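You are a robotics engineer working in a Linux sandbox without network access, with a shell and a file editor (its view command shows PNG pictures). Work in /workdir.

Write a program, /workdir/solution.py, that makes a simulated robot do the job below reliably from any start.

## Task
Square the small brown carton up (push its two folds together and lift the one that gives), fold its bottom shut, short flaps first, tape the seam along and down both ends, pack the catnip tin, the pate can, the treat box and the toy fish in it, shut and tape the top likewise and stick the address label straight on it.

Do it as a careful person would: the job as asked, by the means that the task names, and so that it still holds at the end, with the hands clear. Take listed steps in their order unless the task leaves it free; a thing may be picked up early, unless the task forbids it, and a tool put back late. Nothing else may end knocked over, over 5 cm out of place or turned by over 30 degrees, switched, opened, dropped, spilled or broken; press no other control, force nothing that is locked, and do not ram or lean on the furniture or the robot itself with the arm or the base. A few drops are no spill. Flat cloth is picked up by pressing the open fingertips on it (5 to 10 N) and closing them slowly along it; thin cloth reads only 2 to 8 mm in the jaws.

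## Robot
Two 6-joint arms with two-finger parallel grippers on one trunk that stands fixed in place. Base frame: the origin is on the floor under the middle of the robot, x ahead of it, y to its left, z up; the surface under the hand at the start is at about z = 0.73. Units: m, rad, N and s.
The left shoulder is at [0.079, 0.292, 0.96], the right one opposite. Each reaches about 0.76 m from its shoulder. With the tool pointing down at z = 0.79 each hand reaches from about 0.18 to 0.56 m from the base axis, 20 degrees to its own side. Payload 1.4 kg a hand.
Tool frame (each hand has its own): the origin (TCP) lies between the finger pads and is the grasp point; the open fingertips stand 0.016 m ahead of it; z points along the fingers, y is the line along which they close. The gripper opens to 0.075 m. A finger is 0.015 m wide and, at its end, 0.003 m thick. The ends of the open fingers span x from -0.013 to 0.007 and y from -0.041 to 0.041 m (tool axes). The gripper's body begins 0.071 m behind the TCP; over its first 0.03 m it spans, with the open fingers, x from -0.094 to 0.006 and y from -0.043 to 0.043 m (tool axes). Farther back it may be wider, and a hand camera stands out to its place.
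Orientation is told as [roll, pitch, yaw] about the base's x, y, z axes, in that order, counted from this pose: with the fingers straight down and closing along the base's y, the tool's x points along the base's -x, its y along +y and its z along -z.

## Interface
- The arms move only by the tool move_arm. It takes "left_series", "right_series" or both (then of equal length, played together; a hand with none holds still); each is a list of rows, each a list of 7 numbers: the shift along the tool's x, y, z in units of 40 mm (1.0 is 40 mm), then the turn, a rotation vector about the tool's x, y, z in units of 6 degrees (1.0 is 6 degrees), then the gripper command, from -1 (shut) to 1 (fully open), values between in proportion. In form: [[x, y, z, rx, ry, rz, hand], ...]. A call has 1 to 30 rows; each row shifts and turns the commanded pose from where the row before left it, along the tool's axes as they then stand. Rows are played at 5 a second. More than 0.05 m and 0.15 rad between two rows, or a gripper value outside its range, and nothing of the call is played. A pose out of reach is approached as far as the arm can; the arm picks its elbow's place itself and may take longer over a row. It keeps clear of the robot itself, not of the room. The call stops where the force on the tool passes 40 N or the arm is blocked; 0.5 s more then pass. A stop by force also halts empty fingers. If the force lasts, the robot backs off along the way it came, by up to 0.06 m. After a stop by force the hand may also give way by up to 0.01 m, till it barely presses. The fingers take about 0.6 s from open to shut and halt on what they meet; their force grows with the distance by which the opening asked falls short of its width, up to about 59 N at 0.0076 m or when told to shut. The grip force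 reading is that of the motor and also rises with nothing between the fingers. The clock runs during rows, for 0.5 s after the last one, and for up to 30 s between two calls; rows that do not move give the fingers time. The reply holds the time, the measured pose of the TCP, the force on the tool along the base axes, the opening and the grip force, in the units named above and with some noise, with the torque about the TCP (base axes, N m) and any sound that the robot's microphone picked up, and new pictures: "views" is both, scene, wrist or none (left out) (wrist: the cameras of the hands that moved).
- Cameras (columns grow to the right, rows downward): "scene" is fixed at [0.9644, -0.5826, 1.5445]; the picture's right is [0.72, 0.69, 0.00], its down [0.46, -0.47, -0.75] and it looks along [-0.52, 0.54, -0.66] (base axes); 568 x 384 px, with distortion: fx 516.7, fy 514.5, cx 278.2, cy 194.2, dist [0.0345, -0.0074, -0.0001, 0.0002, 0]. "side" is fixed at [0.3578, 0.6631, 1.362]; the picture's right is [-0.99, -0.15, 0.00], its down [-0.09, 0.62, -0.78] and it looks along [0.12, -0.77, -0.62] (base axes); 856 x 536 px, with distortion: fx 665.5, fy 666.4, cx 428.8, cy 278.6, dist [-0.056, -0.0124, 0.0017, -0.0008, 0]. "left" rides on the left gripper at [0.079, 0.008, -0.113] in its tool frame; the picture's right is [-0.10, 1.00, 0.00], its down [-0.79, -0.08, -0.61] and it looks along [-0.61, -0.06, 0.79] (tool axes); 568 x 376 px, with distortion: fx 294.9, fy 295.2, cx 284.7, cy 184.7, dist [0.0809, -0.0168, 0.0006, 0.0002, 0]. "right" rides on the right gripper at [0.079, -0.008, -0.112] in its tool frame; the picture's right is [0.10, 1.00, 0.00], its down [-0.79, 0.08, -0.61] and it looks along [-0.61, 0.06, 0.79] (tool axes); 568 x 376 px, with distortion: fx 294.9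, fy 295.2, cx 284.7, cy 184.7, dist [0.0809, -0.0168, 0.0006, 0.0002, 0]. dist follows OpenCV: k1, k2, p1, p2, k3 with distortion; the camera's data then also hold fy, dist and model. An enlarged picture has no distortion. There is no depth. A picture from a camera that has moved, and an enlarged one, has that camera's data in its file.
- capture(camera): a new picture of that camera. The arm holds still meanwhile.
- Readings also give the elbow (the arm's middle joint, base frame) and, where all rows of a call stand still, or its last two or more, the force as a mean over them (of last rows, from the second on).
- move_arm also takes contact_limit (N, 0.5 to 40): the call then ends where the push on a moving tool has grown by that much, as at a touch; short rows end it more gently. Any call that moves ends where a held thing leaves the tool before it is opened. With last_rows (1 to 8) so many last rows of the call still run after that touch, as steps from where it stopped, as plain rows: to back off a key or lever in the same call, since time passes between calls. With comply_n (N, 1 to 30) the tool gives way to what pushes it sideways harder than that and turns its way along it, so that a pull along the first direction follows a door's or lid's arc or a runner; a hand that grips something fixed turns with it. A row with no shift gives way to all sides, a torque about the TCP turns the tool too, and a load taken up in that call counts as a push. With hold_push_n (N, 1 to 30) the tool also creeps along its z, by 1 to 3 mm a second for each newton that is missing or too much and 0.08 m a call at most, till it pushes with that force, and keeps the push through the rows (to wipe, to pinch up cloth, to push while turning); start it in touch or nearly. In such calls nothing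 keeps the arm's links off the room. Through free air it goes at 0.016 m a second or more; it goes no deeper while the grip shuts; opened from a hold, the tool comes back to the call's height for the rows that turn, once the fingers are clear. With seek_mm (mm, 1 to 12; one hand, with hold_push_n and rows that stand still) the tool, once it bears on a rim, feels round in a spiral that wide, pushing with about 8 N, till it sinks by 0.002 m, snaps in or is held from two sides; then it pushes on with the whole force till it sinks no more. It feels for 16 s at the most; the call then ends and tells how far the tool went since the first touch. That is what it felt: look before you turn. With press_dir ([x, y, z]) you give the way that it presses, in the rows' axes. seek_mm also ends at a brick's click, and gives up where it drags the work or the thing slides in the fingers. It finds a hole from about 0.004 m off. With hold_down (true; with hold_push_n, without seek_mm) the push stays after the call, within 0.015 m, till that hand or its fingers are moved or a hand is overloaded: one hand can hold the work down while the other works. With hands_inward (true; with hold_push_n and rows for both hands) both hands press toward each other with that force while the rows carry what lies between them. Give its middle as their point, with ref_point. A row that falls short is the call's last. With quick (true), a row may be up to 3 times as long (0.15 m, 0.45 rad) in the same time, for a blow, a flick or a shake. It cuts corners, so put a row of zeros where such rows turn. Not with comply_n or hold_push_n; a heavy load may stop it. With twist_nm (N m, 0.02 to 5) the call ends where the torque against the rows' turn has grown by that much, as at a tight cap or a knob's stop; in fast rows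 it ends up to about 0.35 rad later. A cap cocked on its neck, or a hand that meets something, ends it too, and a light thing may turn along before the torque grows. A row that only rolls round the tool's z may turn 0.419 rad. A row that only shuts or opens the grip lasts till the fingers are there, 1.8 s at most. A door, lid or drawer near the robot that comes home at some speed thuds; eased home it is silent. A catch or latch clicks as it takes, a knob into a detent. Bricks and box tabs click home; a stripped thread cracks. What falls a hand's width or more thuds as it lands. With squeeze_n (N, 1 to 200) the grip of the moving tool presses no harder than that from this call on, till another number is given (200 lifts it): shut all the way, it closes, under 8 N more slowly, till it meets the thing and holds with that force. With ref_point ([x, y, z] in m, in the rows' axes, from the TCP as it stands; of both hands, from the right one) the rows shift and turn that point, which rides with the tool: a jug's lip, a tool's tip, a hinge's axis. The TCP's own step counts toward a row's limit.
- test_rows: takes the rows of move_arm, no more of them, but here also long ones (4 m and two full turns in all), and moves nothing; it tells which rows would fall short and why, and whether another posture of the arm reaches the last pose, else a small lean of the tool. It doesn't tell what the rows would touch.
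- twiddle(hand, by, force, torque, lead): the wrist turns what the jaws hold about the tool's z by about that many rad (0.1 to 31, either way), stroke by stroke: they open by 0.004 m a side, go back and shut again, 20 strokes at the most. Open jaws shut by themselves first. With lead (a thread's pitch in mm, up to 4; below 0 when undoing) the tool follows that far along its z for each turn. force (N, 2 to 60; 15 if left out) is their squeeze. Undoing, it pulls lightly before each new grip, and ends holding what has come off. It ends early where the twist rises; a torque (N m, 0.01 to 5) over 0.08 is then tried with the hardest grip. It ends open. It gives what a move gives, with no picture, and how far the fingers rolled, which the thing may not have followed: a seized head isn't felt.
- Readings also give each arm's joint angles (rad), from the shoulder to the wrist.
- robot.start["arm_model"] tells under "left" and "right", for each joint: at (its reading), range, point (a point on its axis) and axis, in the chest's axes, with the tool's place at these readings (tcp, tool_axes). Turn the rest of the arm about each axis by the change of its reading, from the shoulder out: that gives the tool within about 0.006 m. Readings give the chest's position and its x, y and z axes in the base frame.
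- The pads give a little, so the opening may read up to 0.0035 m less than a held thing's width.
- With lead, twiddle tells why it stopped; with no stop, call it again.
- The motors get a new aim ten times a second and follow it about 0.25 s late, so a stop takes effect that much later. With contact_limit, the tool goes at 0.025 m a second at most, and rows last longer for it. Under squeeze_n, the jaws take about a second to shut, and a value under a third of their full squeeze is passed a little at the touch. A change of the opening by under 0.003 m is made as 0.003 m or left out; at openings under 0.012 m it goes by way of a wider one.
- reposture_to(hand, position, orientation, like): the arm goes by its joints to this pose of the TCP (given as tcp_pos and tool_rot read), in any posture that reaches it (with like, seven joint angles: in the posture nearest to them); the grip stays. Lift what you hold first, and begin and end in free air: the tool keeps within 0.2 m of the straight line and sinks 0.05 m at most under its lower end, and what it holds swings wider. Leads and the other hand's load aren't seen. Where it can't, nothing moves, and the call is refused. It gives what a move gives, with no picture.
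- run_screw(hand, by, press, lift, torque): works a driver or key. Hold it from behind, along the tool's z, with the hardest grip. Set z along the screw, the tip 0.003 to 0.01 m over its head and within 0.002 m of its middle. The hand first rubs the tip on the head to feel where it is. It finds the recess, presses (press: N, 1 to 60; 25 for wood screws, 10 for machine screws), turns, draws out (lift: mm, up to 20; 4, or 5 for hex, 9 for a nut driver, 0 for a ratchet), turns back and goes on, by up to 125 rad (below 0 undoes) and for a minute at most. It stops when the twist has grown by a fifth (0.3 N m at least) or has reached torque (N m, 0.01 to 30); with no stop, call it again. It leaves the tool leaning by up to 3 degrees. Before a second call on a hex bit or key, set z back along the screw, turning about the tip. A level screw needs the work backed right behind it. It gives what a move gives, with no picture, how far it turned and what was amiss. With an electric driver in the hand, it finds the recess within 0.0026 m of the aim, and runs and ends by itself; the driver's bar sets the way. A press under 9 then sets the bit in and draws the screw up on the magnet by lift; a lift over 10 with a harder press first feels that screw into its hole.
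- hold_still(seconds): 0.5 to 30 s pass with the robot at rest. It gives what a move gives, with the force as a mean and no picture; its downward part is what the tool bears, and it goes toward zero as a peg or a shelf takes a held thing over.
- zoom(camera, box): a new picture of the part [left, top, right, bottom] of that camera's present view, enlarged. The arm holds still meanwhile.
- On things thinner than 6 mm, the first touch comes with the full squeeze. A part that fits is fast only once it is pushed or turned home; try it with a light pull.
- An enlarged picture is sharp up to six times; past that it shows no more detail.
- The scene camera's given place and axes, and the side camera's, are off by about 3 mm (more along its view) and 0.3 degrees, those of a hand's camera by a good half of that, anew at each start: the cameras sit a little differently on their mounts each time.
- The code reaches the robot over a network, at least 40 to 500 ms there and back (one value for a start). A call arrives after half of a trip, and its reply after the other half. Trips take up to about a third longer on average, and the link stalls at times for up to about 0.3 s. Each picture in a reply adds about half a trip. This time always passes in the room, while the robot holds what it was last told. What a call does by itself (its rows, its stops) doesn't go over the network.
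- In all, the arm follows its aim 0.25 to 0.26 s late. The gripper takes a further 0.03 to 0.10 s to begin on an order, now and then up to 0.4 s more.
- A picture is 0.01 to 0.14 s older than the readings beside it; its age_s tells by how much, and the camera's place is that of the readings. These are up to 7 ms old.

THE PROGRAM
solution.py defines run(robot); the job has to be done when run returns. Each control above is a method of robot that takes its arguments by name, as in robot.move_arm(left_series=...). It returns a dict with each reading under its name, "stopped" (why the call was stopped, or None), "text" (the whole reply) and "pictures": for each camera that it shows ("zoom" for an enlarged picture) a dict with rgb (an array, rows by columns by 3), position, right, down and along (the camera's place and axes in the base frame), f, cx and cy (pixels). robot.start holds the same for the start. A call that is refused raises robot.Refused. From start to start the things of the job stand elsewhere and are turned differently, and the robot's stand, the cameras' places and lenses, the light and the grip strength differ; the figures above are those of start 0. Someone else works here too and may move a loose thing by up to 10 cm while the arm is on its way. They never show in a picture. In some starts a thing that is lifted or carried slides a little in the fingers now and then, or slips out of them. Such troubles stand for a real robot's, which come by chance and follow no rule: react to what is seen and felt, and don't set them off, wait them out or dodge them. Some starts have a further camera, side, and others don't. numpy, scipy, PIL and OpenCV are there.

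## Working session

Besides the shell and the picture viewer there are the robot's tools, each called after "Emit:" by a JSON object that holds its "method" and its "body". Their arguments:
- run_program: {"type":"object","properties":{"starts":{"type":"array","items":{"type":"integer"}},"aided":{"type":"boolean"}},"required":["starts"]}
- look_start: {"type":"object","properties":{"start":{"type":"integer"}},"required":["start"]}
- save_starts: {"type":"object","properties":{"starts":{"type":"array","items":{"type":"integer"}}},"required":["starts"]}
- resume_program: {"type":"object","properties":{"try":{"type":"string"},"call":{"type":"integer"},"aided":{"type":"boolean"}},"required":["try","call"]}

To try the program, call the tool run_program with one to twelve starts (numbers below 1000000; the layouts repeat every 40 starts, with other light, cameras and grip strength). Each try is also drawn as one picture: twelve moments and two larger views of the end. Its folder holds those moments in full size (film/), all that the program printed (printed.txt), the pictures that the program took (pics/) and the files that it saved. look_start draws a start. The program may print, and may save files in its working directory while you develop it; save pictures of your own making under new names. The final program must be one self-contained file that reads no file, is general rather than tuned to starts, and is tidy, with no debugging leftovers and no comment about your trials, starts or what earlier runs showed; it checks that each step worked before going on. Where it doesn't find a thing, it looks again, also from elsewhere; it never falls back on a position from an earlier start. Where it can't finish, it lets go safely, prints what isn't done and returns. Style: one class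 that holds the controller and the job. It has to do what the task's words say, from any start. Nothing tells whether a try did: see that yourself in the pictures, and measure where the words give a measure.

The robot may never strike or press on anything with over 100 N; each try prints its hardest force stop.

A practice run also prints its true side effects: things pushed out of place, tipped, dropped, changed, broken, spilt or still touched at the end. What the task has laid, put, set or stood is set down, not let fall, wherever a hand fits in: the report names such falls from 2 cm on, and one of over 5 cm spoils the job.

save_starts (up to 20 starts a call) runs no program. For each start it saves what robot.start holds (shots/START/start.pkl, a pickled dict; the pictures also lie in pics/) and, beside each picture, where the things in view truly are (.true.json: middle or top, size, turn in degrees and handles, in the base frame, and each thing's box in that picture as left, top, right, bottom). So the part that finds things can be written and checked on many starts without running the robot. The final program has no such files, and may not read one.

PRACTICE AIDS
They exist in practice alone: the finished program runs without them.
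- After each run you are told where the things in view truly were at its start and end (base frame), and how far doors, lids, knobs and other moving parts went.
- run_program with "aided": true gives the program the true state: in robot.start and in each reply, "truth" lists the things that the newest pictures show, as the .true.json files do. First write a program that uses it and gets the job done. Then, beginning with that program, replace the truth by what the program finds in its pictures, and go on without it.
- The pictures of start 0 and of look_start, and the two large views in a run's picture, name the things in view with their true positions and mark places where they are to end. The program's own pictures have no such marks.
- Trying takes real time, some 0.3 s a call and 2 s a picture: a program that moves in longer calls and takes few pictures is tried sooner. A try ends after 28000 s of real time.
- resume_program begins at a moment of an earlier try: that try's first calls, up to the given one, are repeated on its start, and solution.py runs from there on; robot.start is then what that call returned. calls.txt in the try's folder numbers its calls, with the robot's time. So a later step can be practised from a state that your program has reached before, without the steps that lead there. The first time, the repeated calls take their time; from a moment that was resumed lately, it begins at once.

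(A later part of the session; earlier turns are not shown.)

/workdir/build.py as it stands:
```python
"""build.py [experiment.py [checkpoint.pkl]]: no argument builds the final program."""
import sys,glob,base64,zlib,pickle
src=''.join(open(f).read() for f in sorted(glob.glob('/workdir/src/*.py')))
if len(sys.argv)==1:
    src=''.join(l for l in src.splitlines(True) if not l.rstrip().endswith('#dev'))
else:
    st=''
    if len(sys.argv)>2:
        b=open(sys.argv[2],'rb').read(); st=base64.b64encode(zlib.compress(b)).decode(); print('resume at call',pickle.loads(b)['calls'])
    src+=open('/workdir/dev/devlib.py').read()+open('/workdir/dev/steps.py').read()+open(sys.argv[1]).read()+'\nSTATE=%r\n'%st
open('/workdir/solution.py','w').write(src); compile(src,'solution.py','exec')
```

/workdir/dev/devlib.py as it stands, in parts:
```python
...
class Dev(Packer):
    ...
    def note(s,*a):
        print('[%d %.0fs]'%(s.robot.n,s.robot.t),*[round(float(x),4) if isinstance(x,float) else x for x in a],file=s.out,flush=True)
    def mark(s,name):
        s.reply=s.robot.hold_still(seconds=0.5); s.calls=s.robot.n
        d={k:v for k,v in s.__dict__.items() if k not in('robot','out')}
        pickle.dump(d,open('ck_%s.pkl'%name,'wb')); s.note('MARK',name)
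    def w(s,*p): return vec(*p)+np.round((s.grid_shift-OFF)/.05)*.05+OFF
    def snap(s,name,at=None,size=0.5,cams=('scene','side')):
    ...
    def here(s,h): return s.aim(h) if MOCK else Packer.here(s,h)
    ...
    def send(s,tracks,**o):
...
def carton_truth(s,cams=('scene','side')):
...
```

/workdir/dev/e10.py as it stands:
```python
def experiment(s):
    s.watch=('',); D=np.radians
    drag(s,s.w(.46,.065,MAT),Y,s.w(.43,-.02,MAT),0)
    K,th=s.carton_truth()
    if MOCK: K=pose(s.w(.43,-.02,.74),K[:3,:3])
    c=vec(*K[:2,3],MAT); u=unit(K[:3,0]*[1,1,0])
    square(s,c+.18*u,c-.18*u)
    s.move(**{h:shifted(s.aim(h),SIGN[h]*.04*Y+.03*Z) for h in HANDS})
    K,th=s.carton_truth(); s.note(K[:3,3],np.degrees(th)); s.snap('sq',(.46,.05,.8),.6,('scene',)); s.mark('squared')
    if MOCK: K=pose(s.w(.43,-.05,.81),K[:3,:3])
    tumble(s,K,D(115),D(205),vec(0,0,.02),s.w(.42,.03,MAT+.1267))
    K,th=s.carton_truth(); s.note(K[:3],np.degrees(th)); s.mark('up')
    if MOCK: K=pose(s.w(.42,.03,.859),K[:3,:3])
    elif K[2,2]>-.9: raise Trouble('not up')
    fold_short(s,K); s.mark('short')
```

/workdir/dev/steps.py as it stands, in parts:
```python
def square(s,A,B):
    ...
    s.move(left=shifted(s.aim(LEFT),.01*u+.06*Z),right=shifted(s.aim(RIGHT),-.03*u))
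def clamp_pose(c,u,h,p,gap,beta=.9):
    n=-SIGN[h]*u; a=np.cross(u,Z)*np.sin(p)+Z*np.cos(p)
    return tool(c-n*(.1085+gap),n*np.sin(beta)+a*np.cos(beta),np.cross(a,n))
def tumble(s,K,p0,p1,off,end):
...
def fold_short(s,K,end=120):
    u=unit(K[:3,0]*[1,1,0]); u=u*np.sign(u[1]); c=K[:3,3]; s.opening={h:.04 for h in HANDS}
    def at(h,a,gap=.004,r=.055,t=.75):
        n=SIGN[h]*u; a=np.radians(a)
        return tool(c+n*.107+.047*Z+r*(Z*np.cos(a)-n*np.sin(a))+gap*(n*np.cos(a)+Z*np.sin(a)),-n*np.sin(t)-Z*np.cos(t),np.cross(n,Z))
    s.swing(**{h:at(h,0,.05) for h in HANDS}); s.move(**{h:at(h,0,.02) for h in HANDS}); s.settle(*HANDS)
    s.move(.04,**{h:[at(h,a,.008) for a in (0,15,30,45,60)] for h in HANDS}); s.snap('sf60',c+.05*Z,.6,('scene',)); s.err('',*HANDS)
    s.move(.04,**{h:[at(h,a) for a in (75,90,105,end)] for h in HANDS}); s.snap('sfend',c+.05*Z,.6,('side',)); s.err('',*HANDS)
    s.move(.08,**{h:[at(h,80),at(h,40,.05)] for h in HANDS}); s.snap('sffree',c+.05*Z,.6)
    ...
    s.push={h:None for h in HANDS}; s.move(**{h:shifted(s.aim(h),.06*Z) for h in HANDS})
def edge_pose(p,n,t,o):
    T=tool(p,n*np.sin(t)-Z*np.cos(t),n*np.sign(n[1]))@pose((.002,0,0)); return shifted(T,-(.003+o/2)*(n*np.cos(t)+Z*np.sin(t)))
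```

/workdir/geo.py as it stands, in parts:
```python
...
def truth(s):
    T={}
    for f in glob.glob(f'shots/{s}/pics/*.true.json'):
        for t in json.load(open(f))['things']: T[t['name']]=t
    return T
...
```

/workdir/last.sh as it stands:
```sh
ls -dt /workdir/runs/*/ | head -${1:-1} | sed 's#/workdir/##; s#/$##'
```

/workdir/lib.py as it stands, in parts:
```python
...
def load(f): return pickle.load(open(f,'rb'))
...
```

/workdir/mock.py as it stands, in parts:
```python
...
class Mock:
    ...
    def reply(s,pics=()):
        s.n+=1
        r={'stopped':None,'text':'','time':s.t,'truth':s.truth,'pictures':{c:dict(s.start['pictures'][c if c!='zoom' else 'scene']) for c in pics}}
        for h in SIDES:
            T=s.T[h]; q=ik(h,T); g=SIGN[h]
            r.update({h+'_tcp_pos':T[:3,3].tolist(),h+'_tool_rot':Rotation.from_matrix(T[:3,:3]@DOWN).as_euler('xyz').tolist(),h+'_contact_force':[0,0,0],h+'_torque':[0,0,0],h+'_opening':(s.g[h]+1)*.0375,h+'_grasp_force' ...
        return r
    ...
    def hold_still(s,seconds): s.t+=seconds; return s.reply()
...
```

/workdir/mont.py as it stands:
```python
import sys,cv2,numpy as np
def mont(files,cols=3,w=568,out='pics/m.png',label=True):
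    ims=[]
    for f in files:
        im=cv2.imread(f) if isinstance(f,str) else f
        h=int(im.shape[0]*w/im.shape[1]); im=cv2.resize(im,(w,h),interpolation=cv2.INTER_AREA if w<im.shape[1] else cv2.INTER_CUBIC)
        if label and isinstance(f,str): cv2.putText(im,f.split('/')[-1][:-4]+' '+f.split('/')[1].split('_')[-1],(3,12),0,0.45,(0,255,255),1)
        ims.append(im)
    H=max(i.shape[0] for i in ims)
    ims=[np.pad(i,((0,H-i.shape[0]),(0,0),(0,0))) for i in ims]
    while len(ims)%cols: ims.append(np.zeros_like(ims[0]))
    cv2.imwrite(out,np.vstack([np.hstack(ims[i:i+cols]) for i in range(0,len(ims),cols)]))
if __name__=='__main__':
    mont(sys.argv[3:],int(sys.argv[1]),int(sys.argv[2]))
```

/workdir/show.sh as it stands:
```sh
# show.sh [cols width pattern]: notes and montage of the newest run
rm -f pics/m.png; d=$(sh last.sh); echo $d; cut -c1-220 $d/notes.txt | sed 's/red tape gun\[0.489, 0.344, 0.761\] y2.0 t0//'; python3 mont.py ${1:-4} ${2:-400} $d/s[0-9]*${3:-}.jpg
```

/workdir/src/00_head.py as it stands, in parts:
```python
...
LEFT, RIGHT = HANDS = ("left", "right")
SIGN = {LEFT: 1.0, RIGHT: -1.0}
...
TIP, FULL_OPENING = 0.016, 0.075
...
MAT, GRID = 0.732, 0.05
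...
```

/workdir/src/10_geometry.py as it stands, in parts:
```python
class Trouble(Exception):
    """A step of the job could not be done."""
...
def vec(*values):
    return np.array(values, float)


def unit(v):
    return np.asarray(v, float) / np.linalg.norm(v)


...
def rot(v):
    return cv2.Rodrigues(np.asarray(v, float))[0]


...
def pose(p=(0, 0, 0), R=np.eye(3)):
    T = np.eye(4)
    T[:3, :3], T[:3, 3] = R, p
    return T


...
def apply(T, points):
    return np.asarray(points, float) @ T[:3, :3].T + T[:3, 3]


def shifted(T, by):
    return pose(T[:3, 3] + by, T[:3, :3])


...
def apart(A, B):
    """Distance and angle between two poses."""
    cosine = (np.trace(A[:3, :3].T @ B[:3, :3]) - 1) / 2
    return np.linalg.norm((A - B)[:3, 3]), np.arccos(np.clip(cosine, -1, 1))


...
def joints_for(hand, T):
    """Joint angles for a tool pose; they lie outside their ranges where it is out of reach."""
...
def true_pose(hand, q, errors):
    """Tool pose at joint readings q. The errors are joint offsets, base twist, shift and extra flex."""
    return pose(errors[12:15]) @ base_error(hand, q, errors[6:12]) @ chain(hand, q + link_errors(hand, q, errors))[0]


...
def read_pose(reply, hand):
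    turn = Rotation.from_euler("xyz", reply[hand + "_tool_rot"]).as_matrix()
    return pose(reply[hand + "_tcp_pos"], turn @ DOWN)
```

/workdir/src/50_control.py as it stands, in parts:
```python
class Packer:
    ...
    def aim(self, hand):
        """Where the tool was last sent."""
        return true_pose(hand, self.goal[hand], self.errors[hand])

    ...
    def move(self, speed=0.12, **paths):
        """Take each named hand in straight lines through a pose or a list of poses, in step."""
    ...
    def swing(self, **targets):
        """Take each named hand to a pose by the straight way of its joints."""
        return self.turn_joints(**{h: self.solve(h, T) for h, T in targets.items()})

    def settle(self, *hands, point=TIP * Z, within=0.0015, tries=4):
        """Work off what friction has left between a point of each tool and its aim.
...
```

```bash
cd /workdir && cut -c1-200 $(sh last.sh)/notes.txt
```

```text
[76 141s] MARK dragged
[98 158s] 0.7 0.008 0.0089 z err 0.0075  [(15, 2), (18, 5)] [0.4, -17.0, -1.2] 0.0098
[119 174s] 0.7 0.005 0.0055 z err -0.0004  [(13, 4), (15, 9)] [2.7, -14.4, 0.2] 0.0048
[137 189s] 0.7 0.011 0.0106 z err -0.0007 lost [(11, 2), (13, 2)] [2.7, 0.5, -1.5] 0.0106
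[165 208s] 0.7 0.002 0.0012 z err -0.0009  [(21, 2), (24, 2)] [4.7, -23.7, -0.2] 0.0
[185 224s] 0.55 0.011 0.011 z err -0.0009  [(11, 2), (13, 8)] [1.6, -12.9, -1.7] 0.0101
[207 242s] 0.85 0.006 0.0062 z err -0.0004  [(13, 2), (15, 8)] [2.9, -15.8, -2.4] 0.0055
[233 261s] 0.7 0.014 0.0142 z err -0.0006  [(18, 2), (21, 8)] [1.8, -18.0, -0.5] 0.0154
```

```bash
cd /workdir && python3 - <<'EOF'
p='/workdir/dev/steps.py'; t=open(p).read()
t=t[t.index('def clamp_pose'):]+'''def square(s,A,B,level=.008,top=110):
    u=unit(A-B); o=level/np.sin(.55)-.006; s.opening={LEFT:0,RIGHT:o}
    G={LEFT:edge_pose(A+.0034*Z,-u,.55,0),RIGHT:edge_pose(B+level*Z,u,.55,o)}
    def off(a,z): return {h:shifted(G[h],SIGN[h]*u*a+z*Z) for h in HANDS}
    def force(f,d=u,down=0): s.push={LEFT:(-f*(d@u)*u-(1.5+f/8)*Z,TIP*Z),RIGHT:(f*d-down*Z,TIP*Z)}
    s.swing(**off(.015,.07)); s.move(**off(.014,.008)); s.settle(*HANDS); force(0,u,2); s.move(.03,**off(.012,-.001)); s.move(.02,**off(0,-.001))
    for f in (4,7,12,18):
        force(f,u,1.5*(f<7)); s.send({h:[s.goal[h]]*2 for h in HANDS})
        if f==7: s.move(.03,right=shifted(G[RIGHT],.015*Z))
        if max(apart(s.here(h),s.aim(h))[0] for h in HANDS)>.025: raise Trouble('lost at %d'%f)
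    def at(a,f,back=0):
        t=np.radians(a); PA=A-.4*u*.15*(1-np.cos(min(t,1.57))); PB=PA-(.21+.15*np.cos(t))*u+(.0035+.15*np.sin(t))*Z; force(f,unit(PA-PB))
        s.move(.05,left=edge_pose(PA+back*u+.0034*Z,-u,max(.55,t-1.05),0),right=edge_pose(PB+back*(Z-u),u,.55,o))
    for a,f in ((12,18),(20,16),(30,13),(45,10),(60,8),(75,6),(90,5),(top,4),(100,2)):
        at(a,f); s.note(a,np.degrees(s.carton_truth(('scene',))[1]),np.linalg.norm(apply(s.here(LEFT),TIP*Z)-apply(s.here(RIGHT),TIP*Z)),(s.here(RIGHT)-s.aim(RIGHT))[:3,3],(s.here(LEFT)-s.aim(LEFT))[:3,3])
        if max(apart(s.here(h),s.aim(h))[0] for h in HANDS)>.04: raise Trouble('lost at %d'%a)
    at(90,0,.012); s.push={LEFT:None,RIGHT:None}
    s.move(left=shifted(s.aim(LEFT),.01*u+.06*Z),right=shifted(s.aim(RIGHT),-.03*u))
'''
open(p,'w').write(t)
EOF
sed -i '/drag(s/d' dev/e10.py; python3 build.py dev/e10.py runs/021_start0/ck_dragged.pkl && python3 mock.py | grep -v "label': [7-9]\|label': 1"
```

```text
resume at call 76
mock ok 61 calls 67 s
```

Emit:
{"method": "resume_program", "body": {"try": "021_start0", "call": 76, "aided": true}}

```text
start 0: the program ran to its end; ended at 153 s after 17 calls; force stops 0; side effects: kitten carton is still touched; kitten carton left is still touched; picture: runs/022_start0/film.png
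truly, at the start (base frame, m): small brown carton middle [0.46, 0.14, 0.734], turned -90.0 degrees; catnip tin middle [0.368, -0.196, 0.75], turned 91.0 degrees; small brown carton inside top [0.415, 0.14, 0.81], turned -90.0 degrees; pate can middle [0.418, -0.288, 0.747], turned -147.0 degrees; treat box middle [0.448, -0.195, 0.748], turned -87.0 degrees; toy fish middle [0.657, -0.101, 0.743], turned -46.0 degrees; address label middle [0.59, -0.24, 0.807], turned -90.0 degrees; small brown carton left bottom flap middle [0.375, 0.17, 0.74], turned to 0.0 degrees (shut 90.0, open 0.0); small brown carton front bottom flap middle [0.371, 0.14, 0.734], turned to 0.0 degrees (shut 90.0, open 0.0); small brown carton left wall middle [0.46, 0.17, 0.74], turned to 2.0 degrees (shut 90.0, open 0.0); small brown carton back bottom flap middle [0.371, -0.01, 0.743], turned to 0.0 degrees (shut 90.0, open 0.0); small brown carton left top flap middle [0.545, 0.17, 0.74], turned to 0.0 degrees (shut 90.0, open 0.0); small brown carton front top flap middle [0.549, 0.14, 0.734], turned to 0.0 degrees (shut 90.0, open 0.0); small brown carton back wall middle [0.46, -0.01, 0.743], turned to 178.0 degrees (shut 90.0, open 0.0); small brown carton right bottom flap middle [0.375, -0.04, 0.736], turned to -0.0 degrees (shut 90.0, open 0.0); red tape gun middle [0.489, 0.344, 0.761], turned 2.0 degrees
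truly, at the end (base frame, m): small brown carton middle [0.411, 0.055, 0.734], turned -83.0 degrees; catnip tin middle [0.327, -0.403, 0.748], turned 91.0 degrees; small brown carton inside top [0.367, 0.049, 0.81], turned -83.0 degrees; pate can middle [0.32, -0.488, 0.745], turned -148.0 degrees; treat box middle [0.423, -0.421, 0.746], turned -87.0 degrees; toy fish middle [0.657, -0.101, 0.743], turned -46.0 degrees; address label middle [0.59, -0.24, 0.807], turned -90.0 degrees; small brown carton right wall middle [0.432, -0.124, 0.736], turned to 2.0 degrees (shut 90.0, open 0.0); small brown carton left wall middle [0.407, 0.085, 0.74], turned to 2.0 degrees (shut 90.0, open 0.0); small brown carton back wall middle [0.429, -0.094, 0.743], turned to 178.0 degrees (shut 90.0, open 0.0); small brown carton right bottom flap middle [0.348, -0.134, 0.736], turned to 0.0 degrees (shut 90.0, open 0.0); small brown carton left top flap middle [0.492, 0.095, 0.74], turned to 0.0 degrees (shut 90.0, open 0.0); small brown carton back bottom flap middle [0.341, -0.105, 0.743], turned to 0.0 degrees (shut 90.0, open 0.0); small brown carton left bottom flap middle [0.323, 0.074, 0.74], turned to 0.0 degrees (shut 90.0, open 0.0); small brown carton back top flap middle [0.517, -0.083, 0.743], turned to -0.0 degrees (shut 90.0, open 0.0); small brown carton front top flap middle [0.499, 0.065, 0.734], turned to 0.0 degrees (shut 90.0, open 0.0)
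truly, parts that move: small brown carton left bottom flap turns from 90 (shut) to 0 (open) degrees: 0 at the start, 0 to 0 on the way, 0 at the end; small brown carton front bottom flap turns from 90 (shut) to 0 (open) degrees: 0 at the start, 0 to 0 on the way, 0 at the end; small brown carton left wall turns from 90 (shut) to 0 (open) degrees: 2 at the start, 2 to 2 on the way, 2 at the end; small brown carton back bottom flap turns from 90 (shut) to 0 (open) degrees: 0 at the start, 0 to 0 on the way, 0 at the end; small brown carton left top flap turns from 90 (shut) to 0 (open) degrees: 0 at the start, 0 to 0 on the way, 0 at the end; small brown carton front top flap turns from 90 (shut) to 0 (open) degrees: 0 at the start, 0 to 0 on the way, 0 at the end; small brown carton back wall turns from 90 (shut) to 0 (open) degrees: 178 at the start, 178 to 178 on the way, 178 at the end; small brown carton right bottom flap turns from 90 (shut) to 0 (open) degrees: -0 at the start, -0 to -0 on the way, 0 at the end
```

```bash
cd /workdir && sh show.sh 4 400
```

```text
runs/022_start0
[89 153s] Traceback (most recent call last):
  File "solution.py", line 620, in run
    try: experiment(s)
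         ~~~~~~~~~~^^^
  File "solution.py", line 690, in experiment
    square(s,c+.18*u,c-.18*u)
    ~~~~~~^^^^^^^^^^^^^^^^^^^
  File "solution.py", line 676, in square
    if max(apart(s.here(h),s.aim(h))[0] for h in HANDS)>.025: raise Trouble('lost at %d'%f)
                                                              ^^^^^^^^^^^^^^^^^^^^^^^^^^^^^
<run_path>.Trouble: lost at 7

[89 153s] end left tip [0.4   0.156 0.733] err mm [-6.9 -9.2  0.1] deg [-1.4  0.9 -0.3] F [-1.7, 5.0, 1.3] open 0.0
[89 153s] end right tip [ 0.425 -0.172  0.761] err mm [-8.5 30.9 10.5] deg [5.8 1.6 0.6] F [1.2, 0.0, -1.4] open 0.0101
[93 153s] SNAP end [0.411, 0.055, 0.734] y-83.0 t0 bb=0 bt=-0 bw=178 fb=0 ft=0 lb=0 lt=0 lw=2 rt=0
```

View /workdir/pics/m.png

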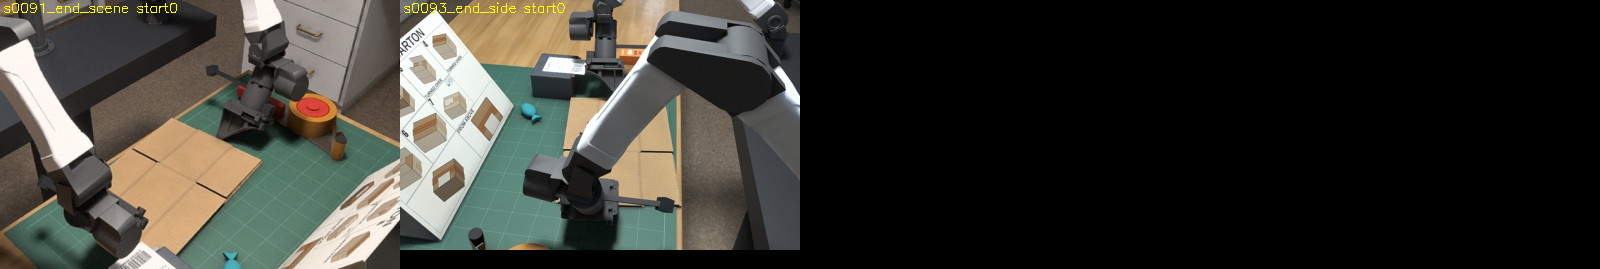

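```bash
cd /workdir && cat > lg.py <<'EOF'
"""lg.py RUN FROM TO [hands]: tip, error and force by call"""
import sys; from lib import *
d=glob.glob('runs/%03d_*'%int(sys.argv[1]))[0] if sys.argv[1].isdigit() else 'runs/'+sys.argv[1]
ck=load((sorted(glob.glob(d+'/ck_*.pkl')) or ['runs/009_start0/ck_cal.pkl'])[0])
for e in load(d+'/log.pkl'):
    if int(sys.argv[2])<=e['n']<=int(sys.argv[3]) and e['moved']:
        o=''
        for h in sys.argv[4:] or HANDS:
            q=joints_for(h,read_pose(e['r'],h)); p=apply(true_pose(h,q,ck['errors'][h]),TIP*Z); a=apply(true_pose(h,e['goal'][h],ck['errors'][h]),TIP*Z)
            o+=' %s %s e%s F%s o%.4f'%(h[0],p.round(3),((p-a)*1000).round().astype(int),e['r'][h+'_contact_force'],e['r'][h+'_opening'])
        print(e['n'],o)
EOF
python3 lg.py 22 78 89
```

```text
79  l [0.401 0.184 0.802] e[-5  4 -1] F[2.6, 1.1, -0.5] o0.0000 r [ 0.435 -0.225  0.806] e[ 1 -7  0] F[4.2, 0.2, -0.7] o0.0101
80  l [0.402 0.181 0.74 ] e[-4  2 -2] F[-0.3, -0.5, 1.8] o0.0000 r [ 0.428 -0.221  0.744] e[-6 -4  0] F[-0.1, -0.8, 1.4] o0.0101
81  l [0.407 0.18  0.74 ] e[ 1  1 -2] F[-0.1, -0.4, 1.0] o0.0000 r [ 0.43  -0.221  0.744] e[-5 -4  0] F[-3.8, -0.7, 2.0] o0.0098
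82  l [0.405 0.179 0.741] e[-1  1 -1] F[2.0, 1.5, -1.6] o0.0000 r [ 0.429 -0.215  0.742] e[-5  3 -2] F[-6.5, -1.2, 2.2] o0.0098
83  l [0.405 0.179 0.741] e[-1  0 -1] F[2.4, 0.4, -2.2] o0.0000 r [ 0.43  -0.216  0.743] e[-5  1 -1] F[-7.8, 0.8, 1.6] o0.0101
84  l [0.404 0.179 0.741] e[-2  1  0] F[0.8, -0.2, -1.7] o0.0000 r [ 0.43  -0.217  0.743] e[-5  1 -1] F[-8.5, 0.9, 1.7] o0.0101
85  l [0.4   0.175 0.731] e[-6 -2 -2] F[0.0, 0.1, 0.9] o0.0000 r [ 0.43  -0.215  0.741] e[-5  0  6] F[-7.1, -1.0, 7.6] o0.0101
86  l [0.399 0.163 0.73 ] e[-8 -1 -2] F[-1.7, 0.8, 2.7] o0.0000 r [ 0.43  -0.204  0.738] e[-4 -1  3] F[-2.3, -1.9, 1.8] o0.0101
87  l [0.399 0.16  0.731] e[-8 -5 -2] F[-2.1, 3.8, 1.5] o0.0000 r [ 0.429 -0.202  0.739] e[-4  2  4] F[-3.0, -4.8, -0.1] o0.0098
88  l [0.4   0.158 0.731] e[-7 -6 -2] F[0.1, 5.6, 2.2] o0.0000 r [ 0.429 -0.201  0.739] e[-5  2  4] F[-1.0, -7.7, 0.5] o0.0096
89  l [0.399 0.153 0.733] e[ -8 -12   0] F[-1.7, 5.0, 1.3] o0.0000 r [ 0.424 -0.169  0.763] e[-9 34 12] F[1.2, 0.0, -1.4] o0.0101
```

```bash
cd /workdir && python3 - <<'EOF'
p='/workdir/dev/steps.py'; t=open(p).read()
t=t.replace("def edge_pose(p,n,t,o):\n","def edge_pose(p,n,t,o):\n    n=rot(-.35*(n[1]>0)*Z)@n\n")
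open(p,'w').write(t)
EOF
sed -i 's/K=pose(s.w(.43,-.02,.74),K\[:3,:3\])/K=pose(s.w(.43,-.02,.74),rot(.07*Z)@K[:3,:3])/' dev/e10.py; python3 build.py dev/e10.py runs/021_start0/ck_dragged.pkl && python3 mock.py
```

```text
resume at call 76
mock ok 61 calls 67 s
```

Emit:
{"method": "resume_program", "body": {"try": "021_start0", "call": 76, "aided": true}}

```text
start 0: the program ran to its end; ended at 197 s after 59 calls; force stops 0; side effects: none; picture: runs/023_start0/film.png
truly, at the start (base frame, m): small brown carton middle [0.46, 0.14, 0.734], turned -90.0 degrees; catnip tin middle [0.368, -0.196, 0.75], turned 91.0 degrees; small brown carton inside top [0.415, 0.14, 0.81], turned -90.0 degrees; pate can middle [0.418, -0.288, 0.747], turned -147.0 degrees; treat box middle [0.448, -0.195, 0.748], turned -87.0 degrees; toy fish middle [0.657, -0.101, 0.743], turned -46.0 degrees; address label middle [0.59, -0.24, 0.807], turned -90.0 degrees; small brown carton left bottom flap middle [0.375, 0.17, 0.74], turned to 0.0 degrees (shut 90.0, open 0.0); small brown carton front bottom flap middle [0.371, 0.14, 0.734], turned to 0.0 degrees (shut 90.0, open 0.0); small brown carton left wall middle [0.46, 0.17, 0.74], turned to 2.0 degrees (shut 90.0, open 0.0); small brown carton back bottom flap middle [0.371, -0.01, 0.743], turned to 0.0 degrees (shut 90.0, open 0.0); small brown carton left top flap middle [0.545, 0.17, 0.74], turned to 0.0 degrees (shut 90.0, open 0.0); small brown carton front top flap middle [0.549, 0.14, 0.734], turned to 0.0 degrees (shut 90.0, open 0.0); small brown carton back wall middle [0.46, -0.01, 0.743], turned to 178.0 degrees (shut 90.0, open 0.0); small brown carton right bottom flap middle [0.375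, -0.04, 0.736], turned to -0.0 degrees (shut 90.0, open 0.0); red tape gun middle [0.489, 0.344, 0.761], turned 2.0 degrees
truly, at the end (base frame, m): small brown carton middle [0.447, 0.082, 0.734], turned -89.0 degrees; catnip tin middle [0.327, -0.403, 0.748], turned 91.0 degrees; small brown carton inside top [0.403, 0.082, 0.81], turned -89.0 degrees; pate can middle [0.32, -0.488, 0.745], turned -148.0 degrees; treat box middle [0.423, -0.421, 0.746], turned -87.0 degrees; toy fish middle [0.657, -0.101, 0.743], turned -46.0 degrees; address label middle [0.59, -0.24, 0.807], turned -90.0 degrees; small brown carton left wall middle [0.446, 0.134, 0.789], turned to 43.4 degrees (shut 90.0, open 0.0); small brown carton right wall middle [0.45, -0.078, 0.786], turned to 43.4 degrees (shut 90.0, open 0.0); small brown carton back wall middle [0.449, -0.026, 0.841], turned to 136.6 degrees (shut 90.0, open 0.0); small brown carton left bottom flap middle [0.361, 0.133, 0.789], turned to 0.1 degrees (shut 90.0, open 0.0); small brown carton right bottom flap middle [0.365, -0.08, 0.786], turned to -0.0 degrees (shut 90.0, open 0.0); small brown carton back bottom flap middle [0.36, -0.028, 0.841], turned to 0.1 degrees (shut 90.0, open 0.0); small brown carton right top flap middle [0.535, -0.077, 0.786], turned to -0.0 degrees (shut 90.0, open 0.0); small brown carton left top flap middle [0.531, 0.136, 0.789], turned to 0.0 degrees (shut 90.0, open 0.0); small brown carton back top flap middle [0.538, -0.025, 0.841], turned to 0.0 degrees (shut 90.0, open 0.0)
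truly, parts that move: small brown carton left bottom flap turns from 90 (shut) to 0 (open) degrees: 0 at the start, 0 to 0.1 on the way, 0.1 at the end; small brown carton front bottom flap turns from 90 (shut) to 0 (open) degrees: 0 at the start, 0 to 0 on the way, 0 at the end; small brown carton left wall turns from 90 (shut) to 0 (open) degrees: 2 at the start, 2 to 111.9 on the way, 43.4 at the end; small brown carton back bottom flap turns from 90 (shut) to 0 (open) degrees: 0 at the start, 0 to 0.1 on the way, 0.1 at the end; small brown carton left top flap turns from 90 (shut) to 0 (open) degrees: 0 at the start, 0 to 0 on the way, 0 at the end; small brown carton front top flap turns from 90 (shut) to 0 (open) degrees: 0 at the start, 0 to 0 on the way, 0 at the end; small brown carton back wall turns from 90 (shut) to 0 (open) degrees: 178 at the start, 68.1 to 178 on the way, 136.6 at the end; small brown carton right bottom flap turns from 90 (shut) to 0 (open) degrees: -0 at the start, -0 to -0 on the way, -0 at the end
```

```bash
cd /workdir && sh show.sh 4 400
```

```text
runs/023_start0
[92 155s] 12 13.5 0.3655 [-0.006  0.004  0.002] [-0.006  0.003 -0.003]
[94 156s] 20 21.8 0.3617 [-0.006  0.006  0.002] [-0.006  0.005 -0.003]
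[96 158s] 30 33.9 0.3522 [-0.003  0.011  0.007] [-0.004  0.005 -0.003]
[98 159s] 45 50.1 0.335 [-0.003  0.012  0.006] [-0.001  0.004 -0.003]
[100 161s] 60 65.9 0.3128 [-0.004  0.013  0.004] [ 0.002  0.002 -0.003]
[102 162s] 75 78.5 0.2901 [-0.003  0.011  0.001] [ 0.002  0.005 -0.003]
[104 164s] 90 92.3 0.263 [-0.004  0.008  0.   ] [ 0.003  0.006 -0.003]
[106 166s] 110 111.9 0.2164 [-0.004  0.007  0.001] [ 0.003  0.004 -0.002]
[108 168s] 100 101.4 0.2414 [-0.001  0.004  0.001] [ 0.003  0.003 -0.002]
[113 172s] [ 0.425 -0.043  0.794] 50.3
[115 172s] SNAP sq [0.43, 0.01, 0.734] y-89.0 t0 bb=-0 bt=-0 bw=130 lb=0 lt=0 lw=50 rb=0 rt=0 rw=50
[116 173s] MARK squared
[124 184s] clamp left tip [0.418 0.07  0.803] err mm [ -5.2   0.8 -10.7] deg [ 1.2  5.3 -0. ] F [0.3, 3.9, 2.0] open 0.0494
[124 184s] clamp right tip [ 0.429 -0.155  0.81 ] err mm [ 0.6 -0.9 -3.2] deg [-0.8  0.  -1.3] F [1.2, -4.0, 0.8] open 0.0502
[126 190s] SNAP mid [0.447, 0.081, 0.734] y-89.0 t0 bb=0 bt=0 bw=136 lb=0 lt=0 lw=44 rb=-0 rt=-0 rw=44
[127 195s] set left tip [0.43  0.127 0.869] err mm [ -1.7 -10.9   8. ] deg [-2.2  0.1 -0.3] F [-0.3, 0.4, 0.8] open 0.0497
[127 195s] set right tip [ 0.434 -0.074  0.868] err mm [-2.6 11.8  7.5] deg [1.9 0.1 0.4] F [0.4, -1.0, 1.5] open 0.0499
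[128 195s] SNAP set [0.447, 0.082, 0.734] y-89.0 t0 bb=0 bt=0 bw=136 lb=0 lt=0 lw=44 rb=-0 rt=-0 rw=44
[131 196s] [[-0.017  0.     1.     0.442]
 [ 1.    -0.     0.017  0.024]
 [ 0.     1.    -0.     0.788]] 43.4
[132 197s] MARK up
[132 197s] Traceback (most recent call last):
  File "solution.py", line 620, in run
    try: experiment(s)
         ~~~~~~~~~~^^^
  File "solution.py", line 698, in experiment
    elif K[2,2]>-.9: raise Trouble('not up')
                     ^^^^^^^^^^^^^^^^^^^^^^^
<run_path>.Trouble: not up

[132 197s] end left tip [0.43  0.161 0.862] err mm [-1.2 -1.7  1.3] deg [-0.5  0.   0.3] F [-2.7, -2.2, 1.2] open 0.0497
[132 197s] end right tip [ 0.436 -0.111  0.862] err mm [-0.7 -0.3  1.8] deg [ 0.4  0.  -0.1] F [-3.8, 0.0, 1.0] open 0.0499
[135 197s] SNAP end [0.447, 0.082, 0.734] y-89.0 t0 bb=0 bt=0 bw=137 lb=0 lt=0 lw=43 rb=-0 rt=-0 rw=43
```

View /workdir/pics/m.png

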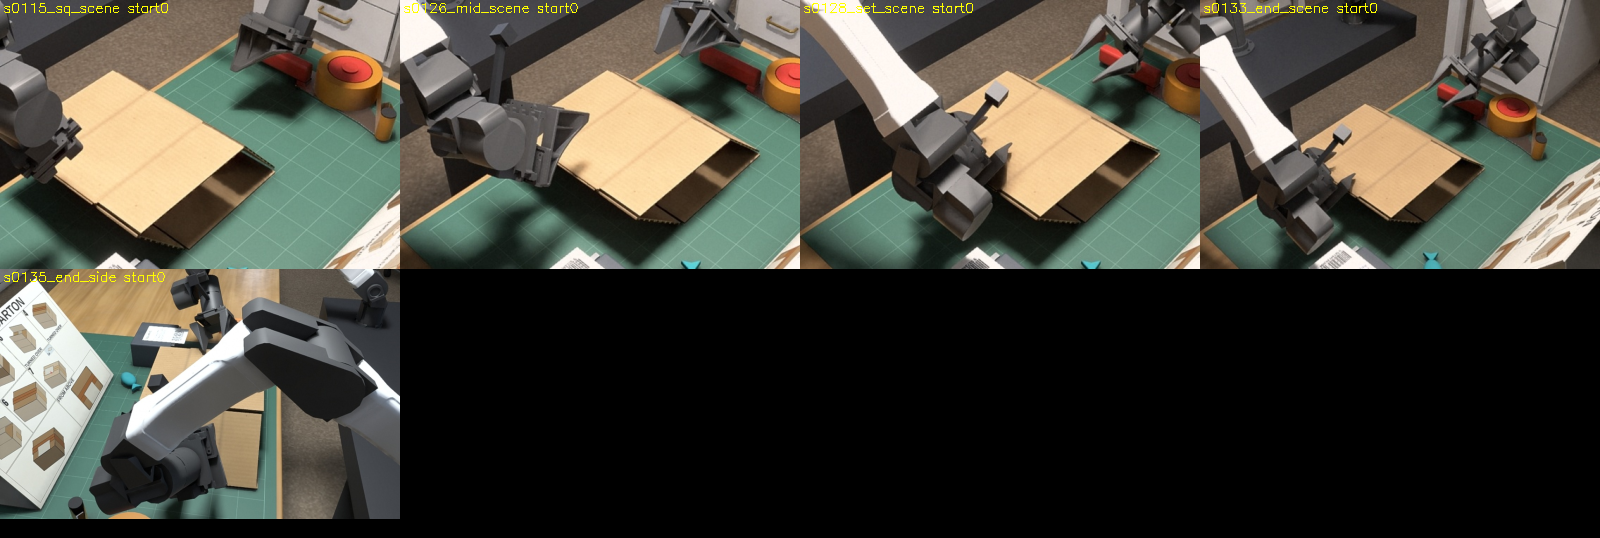

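```bash
cd /workdir && python3 lg.py 23 105 112; grep -h "free\|later\|a90\|a105\|a120" runs/016_start0/notes.txt | cut -c1-140
```

```text
105  l [0.414 0.109 0.73 ] e[ 3  5 -3] F[1.2, 4.8, 4.0] o0.0000 r [ 0.417 -0.052  0.873] e[-5  9  1] F[-3.8, -2.6, 2.2] o0.0101
107  l [0.414 0.107 0.732] e[ 3  2 -1] F[0.7, 3.8, 0.5] o0.0000 r [ 0.422 -0.083  0.881] e[-1  4  1] F[2.7, -0.5, -0.2] o0.0101
109  l [0.412 0.114 0.732] e[ 2 -3 -2] F[1.5, -1.5, -0.7] o0.0000 r [ 0.425 -0.125  0.894] e[-1 -1  0] F[0.1, 0.1, -1.7] o0.0101
110  l [0.414 0.128 0.795] e[5 1 1] F[-0.9, 0.3, -2.4] o0.0000 r [ 0.427 -0.156  0.893] e[-1 -1  0] F[-0.4, 1.5, -2.7] o0.0101
111  l [0.413 0.168 0.824] e[4 1 0] F[-0.2, -0.4, -1.0] o0.0000 r [ 0.43  -0.196  0.925] e[ 2 -2  1] F[-0.6, -0.1, -2.8] o0.0101
[111 165s] SNAP a90 [0.464, 0.023, 0.735] y-90.0 t1 bw=82 fb=0 ft=0 lb=-0 lt=2 lw=98 rb=-0 rt=-0 rw=98
[115 170s] SNAP free [0.463, 0.035, 0.734] y-90.0 t0 bb=-0 bt=-0 bw=108 lb=-0 lt=1 lw=72 rb=-0 rt=-0 rw=72
[118 174s] SNAP a105 [0.463, 0.016, 0.736] y-91.0 t0 bb=-0 bw=66 fb=0 lb=-0 lt=2 lw=114 rb=-0 rt=-0 rw=114
[121 178s] SNAP free [0.464, 0.016, 0.734] y-90.0 t0 bb=-0 bt=-0 bw=93 lb=-0 lt=1 lw=87 rb=-0 rt=-0 rw=87
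[124 184s] SNAP a120 [0.462, 0.015, 0.735] y-90.0 t1 bb=-0 bw=50 fb=0 lb=-0 lt=3 lw=130 rb=-0 rt=-0 rw=130
[127 190s] SNAP free [0.463, 0.013, 0.734] y-89.0 t0 bb=-0 bw=88 fb=0 lb=-0 lt=1 lw=92 rb=-0 rt=-0 rw=92
[129 210s] SNAP later [0.463, 0.013, 0.734] y-89.0 t0 bb=-0 bw=88 fb=0 lb=-0 lt=1 lw=92 rb=-0 rt=-0 rw=92
```

```bash
cd /workdir && python3 - <<'EOF'
p='/workdir/dev/steps.py'; t=open(p).read()
t=t[:t.index("    def at(a,f,back=0):\n        t=np.radians(a); PA=A-.4")]+'''    def at(a,f,back=0):
        t=np.radians(a); PA=A-.6*u*.15*(1-np.cos(min(t,1.57))); PB=PA-(.21+.15*np.cos(t))*u+(.0035+.15*np.sin(t))*Z; force(f,unit(PA-PB))
        s.move(.05,left=edge_pose(PA+back*u+.0034*Z,-u,max(.55,t-1.05),0),right=edge_pose(PB+back*(Z-u),u,.55,o))
    for a,f in ((12,18),(20,15),(30,12),(45,9),(60,7),(75,6),(90,5),(105,4)):
        at(a,f)
        if max(apart(s.here(h),s.aim(h))[0] for h in HANDS)>.04: raise Trouble('lost at %d'%a)
    s.sq=(A-.09*u,u,o)
def lean(s,a,f):
    PA,u,o=s.sq; t=np.radians(a); PB=PA-(.21+.15*np.cos(t))*u+(.0035+.15*np.sin(t))*Z; s.push[RIGHT]=(f*unit(.35*u-Z),TIP*Z)
    s.move(.05,right=edge_pose(PB,u,.55,o))
'''
open(p,'w').write(t)
EOF
cat > dev/e12.py <<'EOF'
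def experiment(s):
    s.watch=('',); D=np.radians
    K,th=s.carton_truth()
    if MOCK: K=pose(s.w(.43,-.02,.74),rot(.07*Z)@K[:3,:3])
    c=vec(*K[:2,3],MAT); u=unit(K[:3,0]*[1,1,0])
    square(s,c+.18*u,c-.18*u); s.mark('held')
    def tell(a): K,th=s.carton_truth(('scene',)); s.note(a,np.degrees(th),s.robot.truth['small brown carton']['centre'],(s.here(RIGHT)-s.aim(RIGHT))[:3,3],s.reply['right_contact_force'])
    tell(105); lean(s,105,5); s.push[LEFT]=None; s.move(left=[shifted(s.aim(LEFT),.04*u+.05*Z),shifted(s.aim(LEFT),.14*u+.2*Z)]); tell(105)
    for a,f in ((120,5),(135,4),(145,3),(130,2),(115,1),(100,0),(85,0),(70,0)): lean(s,a,f); tell(a)
    s.robot.hold_still(seconds=10); tell('wait'); s.snap('free',(.46,.05,.8),.6,('scene',))
EOF
python3 build.py dev/e12.py runs/021_start0/ck_dragged.pkl && python3 mock.py
```

```text
resume at call 76
mock ok 44 calls 49 s
```

Emit:
{"method": "resume_program", "body": {"try": "021_start0", "call": 76, "aided": true}}

```text
start 0: the program ran to its end; ended at 192 s after 48 calls; force stops 0; side effects: none; picture: runs/024_start0/film.png
truly, at the start (base frame, m): small brown carton middle [0.46, 0.14, 0.734], turned -90.0 degrees; catnip tin middle [0.368, -0.196, 0.75], turned 91.0 degrees; small brown carton inside top [0.415, 0.14, 0.81], turned -90.0 degrees; pate can middle [0.418, -0.288, 0.747], turned -147.0 degrees; treat box middle [0.448, -0.195, 0.748], turned -87.0 degrees; toy fish middle [0.657, -0.101, 0.743], turned -46.0 degrees; address label middle [0.59, -0.24, 0.807], turned -90.0 degrees; small brown carton left bottom flap middle [0.375, 0.17, 0.74], turned to 0.0 degrees (shut 90.0, open 0.0); small brown carton front bottom flap middle [0.371, 0.14, 0.734], turned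 to 0.0 degrees (shut 90.0, open 0.0); small brown carton left wall middle [0.46, 0.17, 0.74], turned to 2.0 degrees (shut 90.0, open 0.0); small brown carton back bottom flap middle [0.371, -0.01, 0.743], turned to 0.0 degrees (shut 90.0, open 0.0); small brown carton left top flap middle [0.545, 0.17, 0.74], turned to 0.0 degrees (shut 90.0, open 0.0); small brown carton front top flap middle [0.549, 0.14, 0.734], turned to 0.0 degrees (shut 90.0, open 0.0); small brown carton back wall middle [0.46, -0.01, 0.743], turned to 178.0 degrees (shut 90.0, open 0.0); small brown carton right bottom flap middle [0.375, -0.04, 0.736], turned to -0.0 degrees (shut 90.0, open 0.0); red tape gun middle [0.489, 0.344, 0.761], turned 2.0 degrees
truly, at the end (base frame, m): small brown carton middle [0.426, -0.011, 0.734], turned -88.0 degrees; catnip tin middle [0.327, -0.403, 0.748], turned 91.0 degrees; small brown carton inside top [0.382, -0.012, 0.81], turned -88.0 degrees; pate can middle [0.32, -0.488, 0.745], turned -148.0 degrees; treat box middle [0.423, -0.421, 0.746], turned -87.0 degrees; toy fish middle [0.657, -0.101, 0.743], turned -46.0 degrees; address label middle [0.59, -0.24, 0.807], turned -90.0 degrees; small brown carton right wall middle [0.431, -0.126, 0.81], turned to 83.6 degrees (shut 90.0, open 0.0); small brown carton right bottom flap middle [0.346, -0.129, 0.81], turned to 0.0 degrees (shut 90.0, open 0.0); small brown carton right top flap middle [0.516, -0.122, 0.81], turned to 0.0 degrees (shut 90.0, open 0.0); small brown carton back wall middle [0.427, -0.027, 0.887], turned to 96.4 degrees (shut 90.0, open 0.0); small brown carton back bottom flap middle [0.338, -0.031, 0.887], turned to 0.0 degrees (shut 90.0, open 0.0); small brown carton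 left wall middle [0.422, 0.088, 0.81], turned to 83.6 degrees (shut 90.0, open 0.0); small brown carton back top flap middle [0.516, -0.023, 0.886], turned to 0.1 degrees (shut 90.0, open 0.0); small brown carton left bottom flap middle [0.337, 0.084, 0.81], turned to 0.0 degrees (shut 90.0, open 0.0); small brown carton left top flap middle [0.507, 0.091, 0.81], turned to 0.0 degrees (shut 90.0, open 0.0)
truly, parts that move: small brown carton left bottom flap turns from 90 (shut) to 0 (open) degrees: 0 at the start, 0 to 0 on the way, 0 at the end; small brown carton front bottom flap turns from 90 (shut) to 0 (open) degrees: 0 at the start, 0 to 0.1 on the way, 0.1 at the end; small brown carton left wall turns from 90 (shut) to 0 (open) degrees: 2 at the start, 2 to 135 on the way, 83.6 at the end; small brown carton back bottom flap turns from 90 (shut) to 0 (open) degrees: 0 at the start, 0 to 0 on the way, 0 at the end; small brown carton left top flap turns from 90 (shut) to 0 (open) degrees: 0 at the start, 0 to 0 on the way, 0 at the end; small brown carton front top flap turns from 90 (shut) to 0 (open) degrees: 0 at the start, 0 to 0 on the way, 0 at the end; small brown carton back wall turns from 90 (shut) to 0 (open) degrees: 178 at the start, 45 to 178 on the way, 96.4 at the end; small brown carton right bottom flap turns from 90 (shut) to 0 (open) degrees: -0 at the start, -0 to -0 on the way, 0 at the end
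```

```bash
cd /workdir && sh show.sh 4 400
```

```text
runs/024_start0
[100 166s] MARK held
[101 166s] 105 106.0 [0.43, -0.019, 0.735] [-0.003  0.006  0.002] [1.1, -2.3, 2.9]
[104 170s] 105 105.3 [0.429, -0.019, 0.734] [-0.002  0.006  0.002] [-0.1, -0.3, 5.5]
[106 171s] 120 121.0 [0.429, -0.019, 0.734] [-0.     0.007  0.001] [0.4, 0.6, 5.8]
[108 173s] 135 135.0 [0.426, -0.023, 0.734] [-0.003  0.002  0.003] [-2.1, -3.1, 5.4]
[110 174s] 145 135.0 [0.427, -0.004, 0.734] [-0.     0.004  0.022] [-3.5, -5.5, 10.7]
[112 175s] 130 126.6 [0.426, -0.011, 0.734] [-0.003  0.001  0.001] [2.1, 0.8, -1.1]
[114 177s] 115 110.6 [0.426, -0.011, 0.734] [-0.001 -0.002 -0.003] [-0.6, -0.3, -1.5]
[116 178s] 100 94.8 [0.426, -0.011, 0.734] [-0.    -0.002 -0.001] [-0.6, 0.6, -1.5]
[118 180s] 85 83.8 [0.426, -0.011, 0.734] [ 0.    -0.003 -0.   ] [1.2, 0.1, -1.6]
[120 181s] 70 83.6 [0.426, -0.011, 0.734] [-0.001 -0.002  0.001] [-4.2, 1.3, 0.6]
[122 192s] wait 83.6 [0.426, -0.011, 0.734] [-0.001 -0.002  0.001] [-4.2, 1.3, 0.6]
[124 192s] SNAP free [0.426, -0.011, 0.734] y-88.0 t0 bb=0 bt=0 bw=96 lb=0 lt=0 lw=84 rb=0 rt=0 rw=84
```

```bash
cd /workdir && cat > dev/e12.py <<'EOF'
def experiment(s):
    s.watch=('',); D=np.radians
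    def th(): return round(np.degrees(s.carton_truth(('scene',))[1]),1)
    lean(s,105,5); s.push[LEFT]=None; s.move(left=[shifted(s.aim(LEFT),.04*Y+.05*Z),shifted(s.aim(LEFT),.14*Y+.2*Z)])
    for hold in (0,3,10,25):
        for a,f in ((105,3),(120,4),(133,4)): lean(s,a,f)
        a0=th()
        if hold: s.robot.hold_still(seconds=hold)
        a1=th()
        for a,f in ((118,2),(103,1),(88,0),(70,0)): lean(s,a,f)
        s.note(hold,a0,a1,th(),s.robot.truth['small brown carton']['centre'])
        if hold<25: lean(s,88,1)
    s.robot.hold_still(seconds=20); s.note(th()); s.move(right=shifted(s.aim(RIGHT),.05*Z-.03*Y)); s.mark('squared')
EOF
python3 build.py dev/e12.py runs/024_start0/ck_held.pkl && python3 mock.py
```

```text
resume at call 100
mock ok 52 calls 112 s
```

Emit:
{"method": "resume_program", "body": {"try": "024_start0", "call": 100, "aided": true}}

```text
start 0: the program ran to its end; ended at 277 s after 52 calls; force stops 0; side effects: none; picture: runs/025_start0/film.png
truly, at the start (base frame, m): small brown carton middle [0.46, 0.14, 0.734], turned -90.0 degrees; catnip tin middle [0.368, -0.196, 0.75], turned 91.0 degrees; small brown carton inside top [0.415, 0.14, 0.81], turned -90.0 degrees; pate can middle [0.418, -0.288, 0.747], turned -147.0 degrees; treat box middle [0.448, -0.195, 0.748], turned -87.0 degrees; toy fish middle [0.657, -0.101, 0.743], turned -46.0 degrees; address label middle [0.59, -0.24, 0.807], turned -90.0 degrees; small brown carton left bottom flap middle [0.375, 0.17, 0.74], turned to 0.0 degrees (shut 90.0, open 0.0); small brown carton front bottom flap middle [0.371, 0.14, 0.734], turned to 0.0 degrees (shut 90.0, open 0.0); small brown carton left wall middle [0.46, 0.17, 0.74], turned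 to 2.0 degrees (shut 90.0, open 0.0); small brown carton back bottom flap middle [0.371, -0.01, 0.743], turned to 0.0 degrees (shut 90.0, open 0.0); small brown carton left top flap middle [0.545, 0.17, 0.74], turned to 0.0 degrees (shut 90.0, open 0.0); small brown carton front top flap middle [0.549, 0.14, 0.734], turned to 0.0 degrees (shut 90.0, open 0.0); small brown carton back wall middle [0.46, -0.01, 0.743], turned to 178.0 degrees (shut 90.0, open 0.0); small brown carton right bottom flap middle [0.375, -0.04, 0.736], turned to -0.0 degrees (shut 90.0, open 0.0); red tape gun middle [0.489, 0.344, 0.761], turned 2.0 degrees
truly, at the end (base frame, m): small brown carton middle [0.422, 0.046, 0.734], turned -90.0 degrees; catnip tin middle [0.327, -0.403, 0.748], turned 91.0 degrees; small brown carton inside top [0.378, 0.046, 0.81], turned -90.0 degrees; pate can middle [0.32, -0.488, 0.745], turned -148.0 degrees; treat box middle [0.423, -0.421, 0.746], turned -87.0 degrees; toy fish middle [0.657, -0.101, 0.743], turned -46.0 degrees; address label middle [0.59, -0.24, 0.807], turned -90.0 degrees; small brown carton left wall middle [0.422, 0.15, 0.811], turned to 87.7 degrees (shut 90.0, open 0.0); small brown carton left bottom flap middle [0.337, 0.15, 0.811], turned to -0.0 degrees (shut 90.0, open 0.0); small brown carton left top flap middle [0.507, 0.151, 0.811], turned to -0.0 degrees (shut 90.0, open 0.0); small brown carton back wall middle [0.422, 0.041, 0.887], turned to 92.3 degrees (shut 90.0, open 0.0); small brown carton right wall middle [0.423, -0.063, 0.811], turned to 87.7 degrees (shut 90.0, open 0.0); small brown carton back bottom flap middle [0.333, 0.04, 0.887], turned to 0.0 degrees (shut 90.0, open 0.0); small brown carton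 back top flap middle [0.511, 0.041, 0.887], turned to 0.1 degrees (shut 90.0, open 0.0); small brown carton right top flap middle [0.508, -0.063, 0.81], turned to 0.0 degrees (shut 90.0, open 0.0); small brown carton right bottom flap middle [0.338, -0.064, 0.81], turned to 0.0 degrees (shut 90.0, open 0.0)
truly, parts that move: small brown carton left bottom flap turns from 90 (shut) to 0 (open) degrees: 0 at the start, 0 to 0 on the way, -0 at the end; small brown carton front bottom flap turns from 90 (shut) to 0 (open) degrees: 0 at the start, 0 to 0.1 on the way, 0 at the end; small brown carton left wall turns from 90 (shut) to 0 (open) degrees: 2 at the start, 2 to 133.9 on the way, 87.7 at the end; small brown carton back bottom flap turns from 90 (shut) to 0 (open) degrees: 0 at the start, 0 to 0 on the way, 0 at the end; small brown carton left top flap turns from 90 (shut) to 0 (open) degrees: 0 at the start, 0 to 0 on the way, -0 at the end; small brown carton front top flap turns from 90 (shut) to 0 (open) degrees: 0 at the start, 0 to 0 on the way, 0 at the end; small brown carton back wall turns from 90 (shut) to 0 (open) degrees: 178 at the start, 46.1 to 178 on the way, 92.3 at the end; small brown carton right bottom flap turns from 90 (shut) to 0 (open) degrees: -0 at the start, -0 to -0 on the way, 0 at the end
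```

```bash
cd /workdir && cat $(sh last.sh)/notes.txt
```

```text
[112 179s] 0 133.8 133.8 76.4 [0.428, -0.022, 0.734]
[124 194s] 3 133.8 133.9 87.7 [0.425, -0.018, 0.734]
[136 217s] 10 119.7 119.7 87.7 [0.423, 0.022, 0.734]
[148 254s] 25 106.9 106.9 87.7 [0.422, 0.046, 0.734]
[150 275s] 87.7
[152 277s] MARK squared
```

```bash
cd /workdir && cat > dev/e10.py <<'EOF'
def experiment(s):
    s.watch=('',); D=np.radians; s.push={h:None for h in HANDS}
    K,th=s.carton_truth()
    if MOCK: K=pose(s.w(.422,.044,.81),K[:3,:3])
    tumble(s,K,D(115),D(205),vec(0,0,.02),s.w(.42,.03,MAT+.1267))
    K,th=s.carton_truth(); s.note(K[:3],np.degrees(th)); s.mark('up')
    if MOCK: K=pose(s.w(.42,.03,.859),K[:3,:3])
    elif K[2,2]>-.9: raise Trouble('not up')
    fold_short(s,K,135); s.mark('short')
EOF
sed -i "s/(75,90,105,end)\] for h in HANDS}); s.snap/(75,90,105,120,end)] for h in HANDS}); s.robot.hold_still(seconds=8); s.snap/" dev/steps.py; python3 build.py dev/e10.py runs/025_start0/ck_squared.pkl && python3 mock.py
```

```text
resume at call 152
  near: call 156 {'left handle': 8}
mock ok 28 calls 46 s
```

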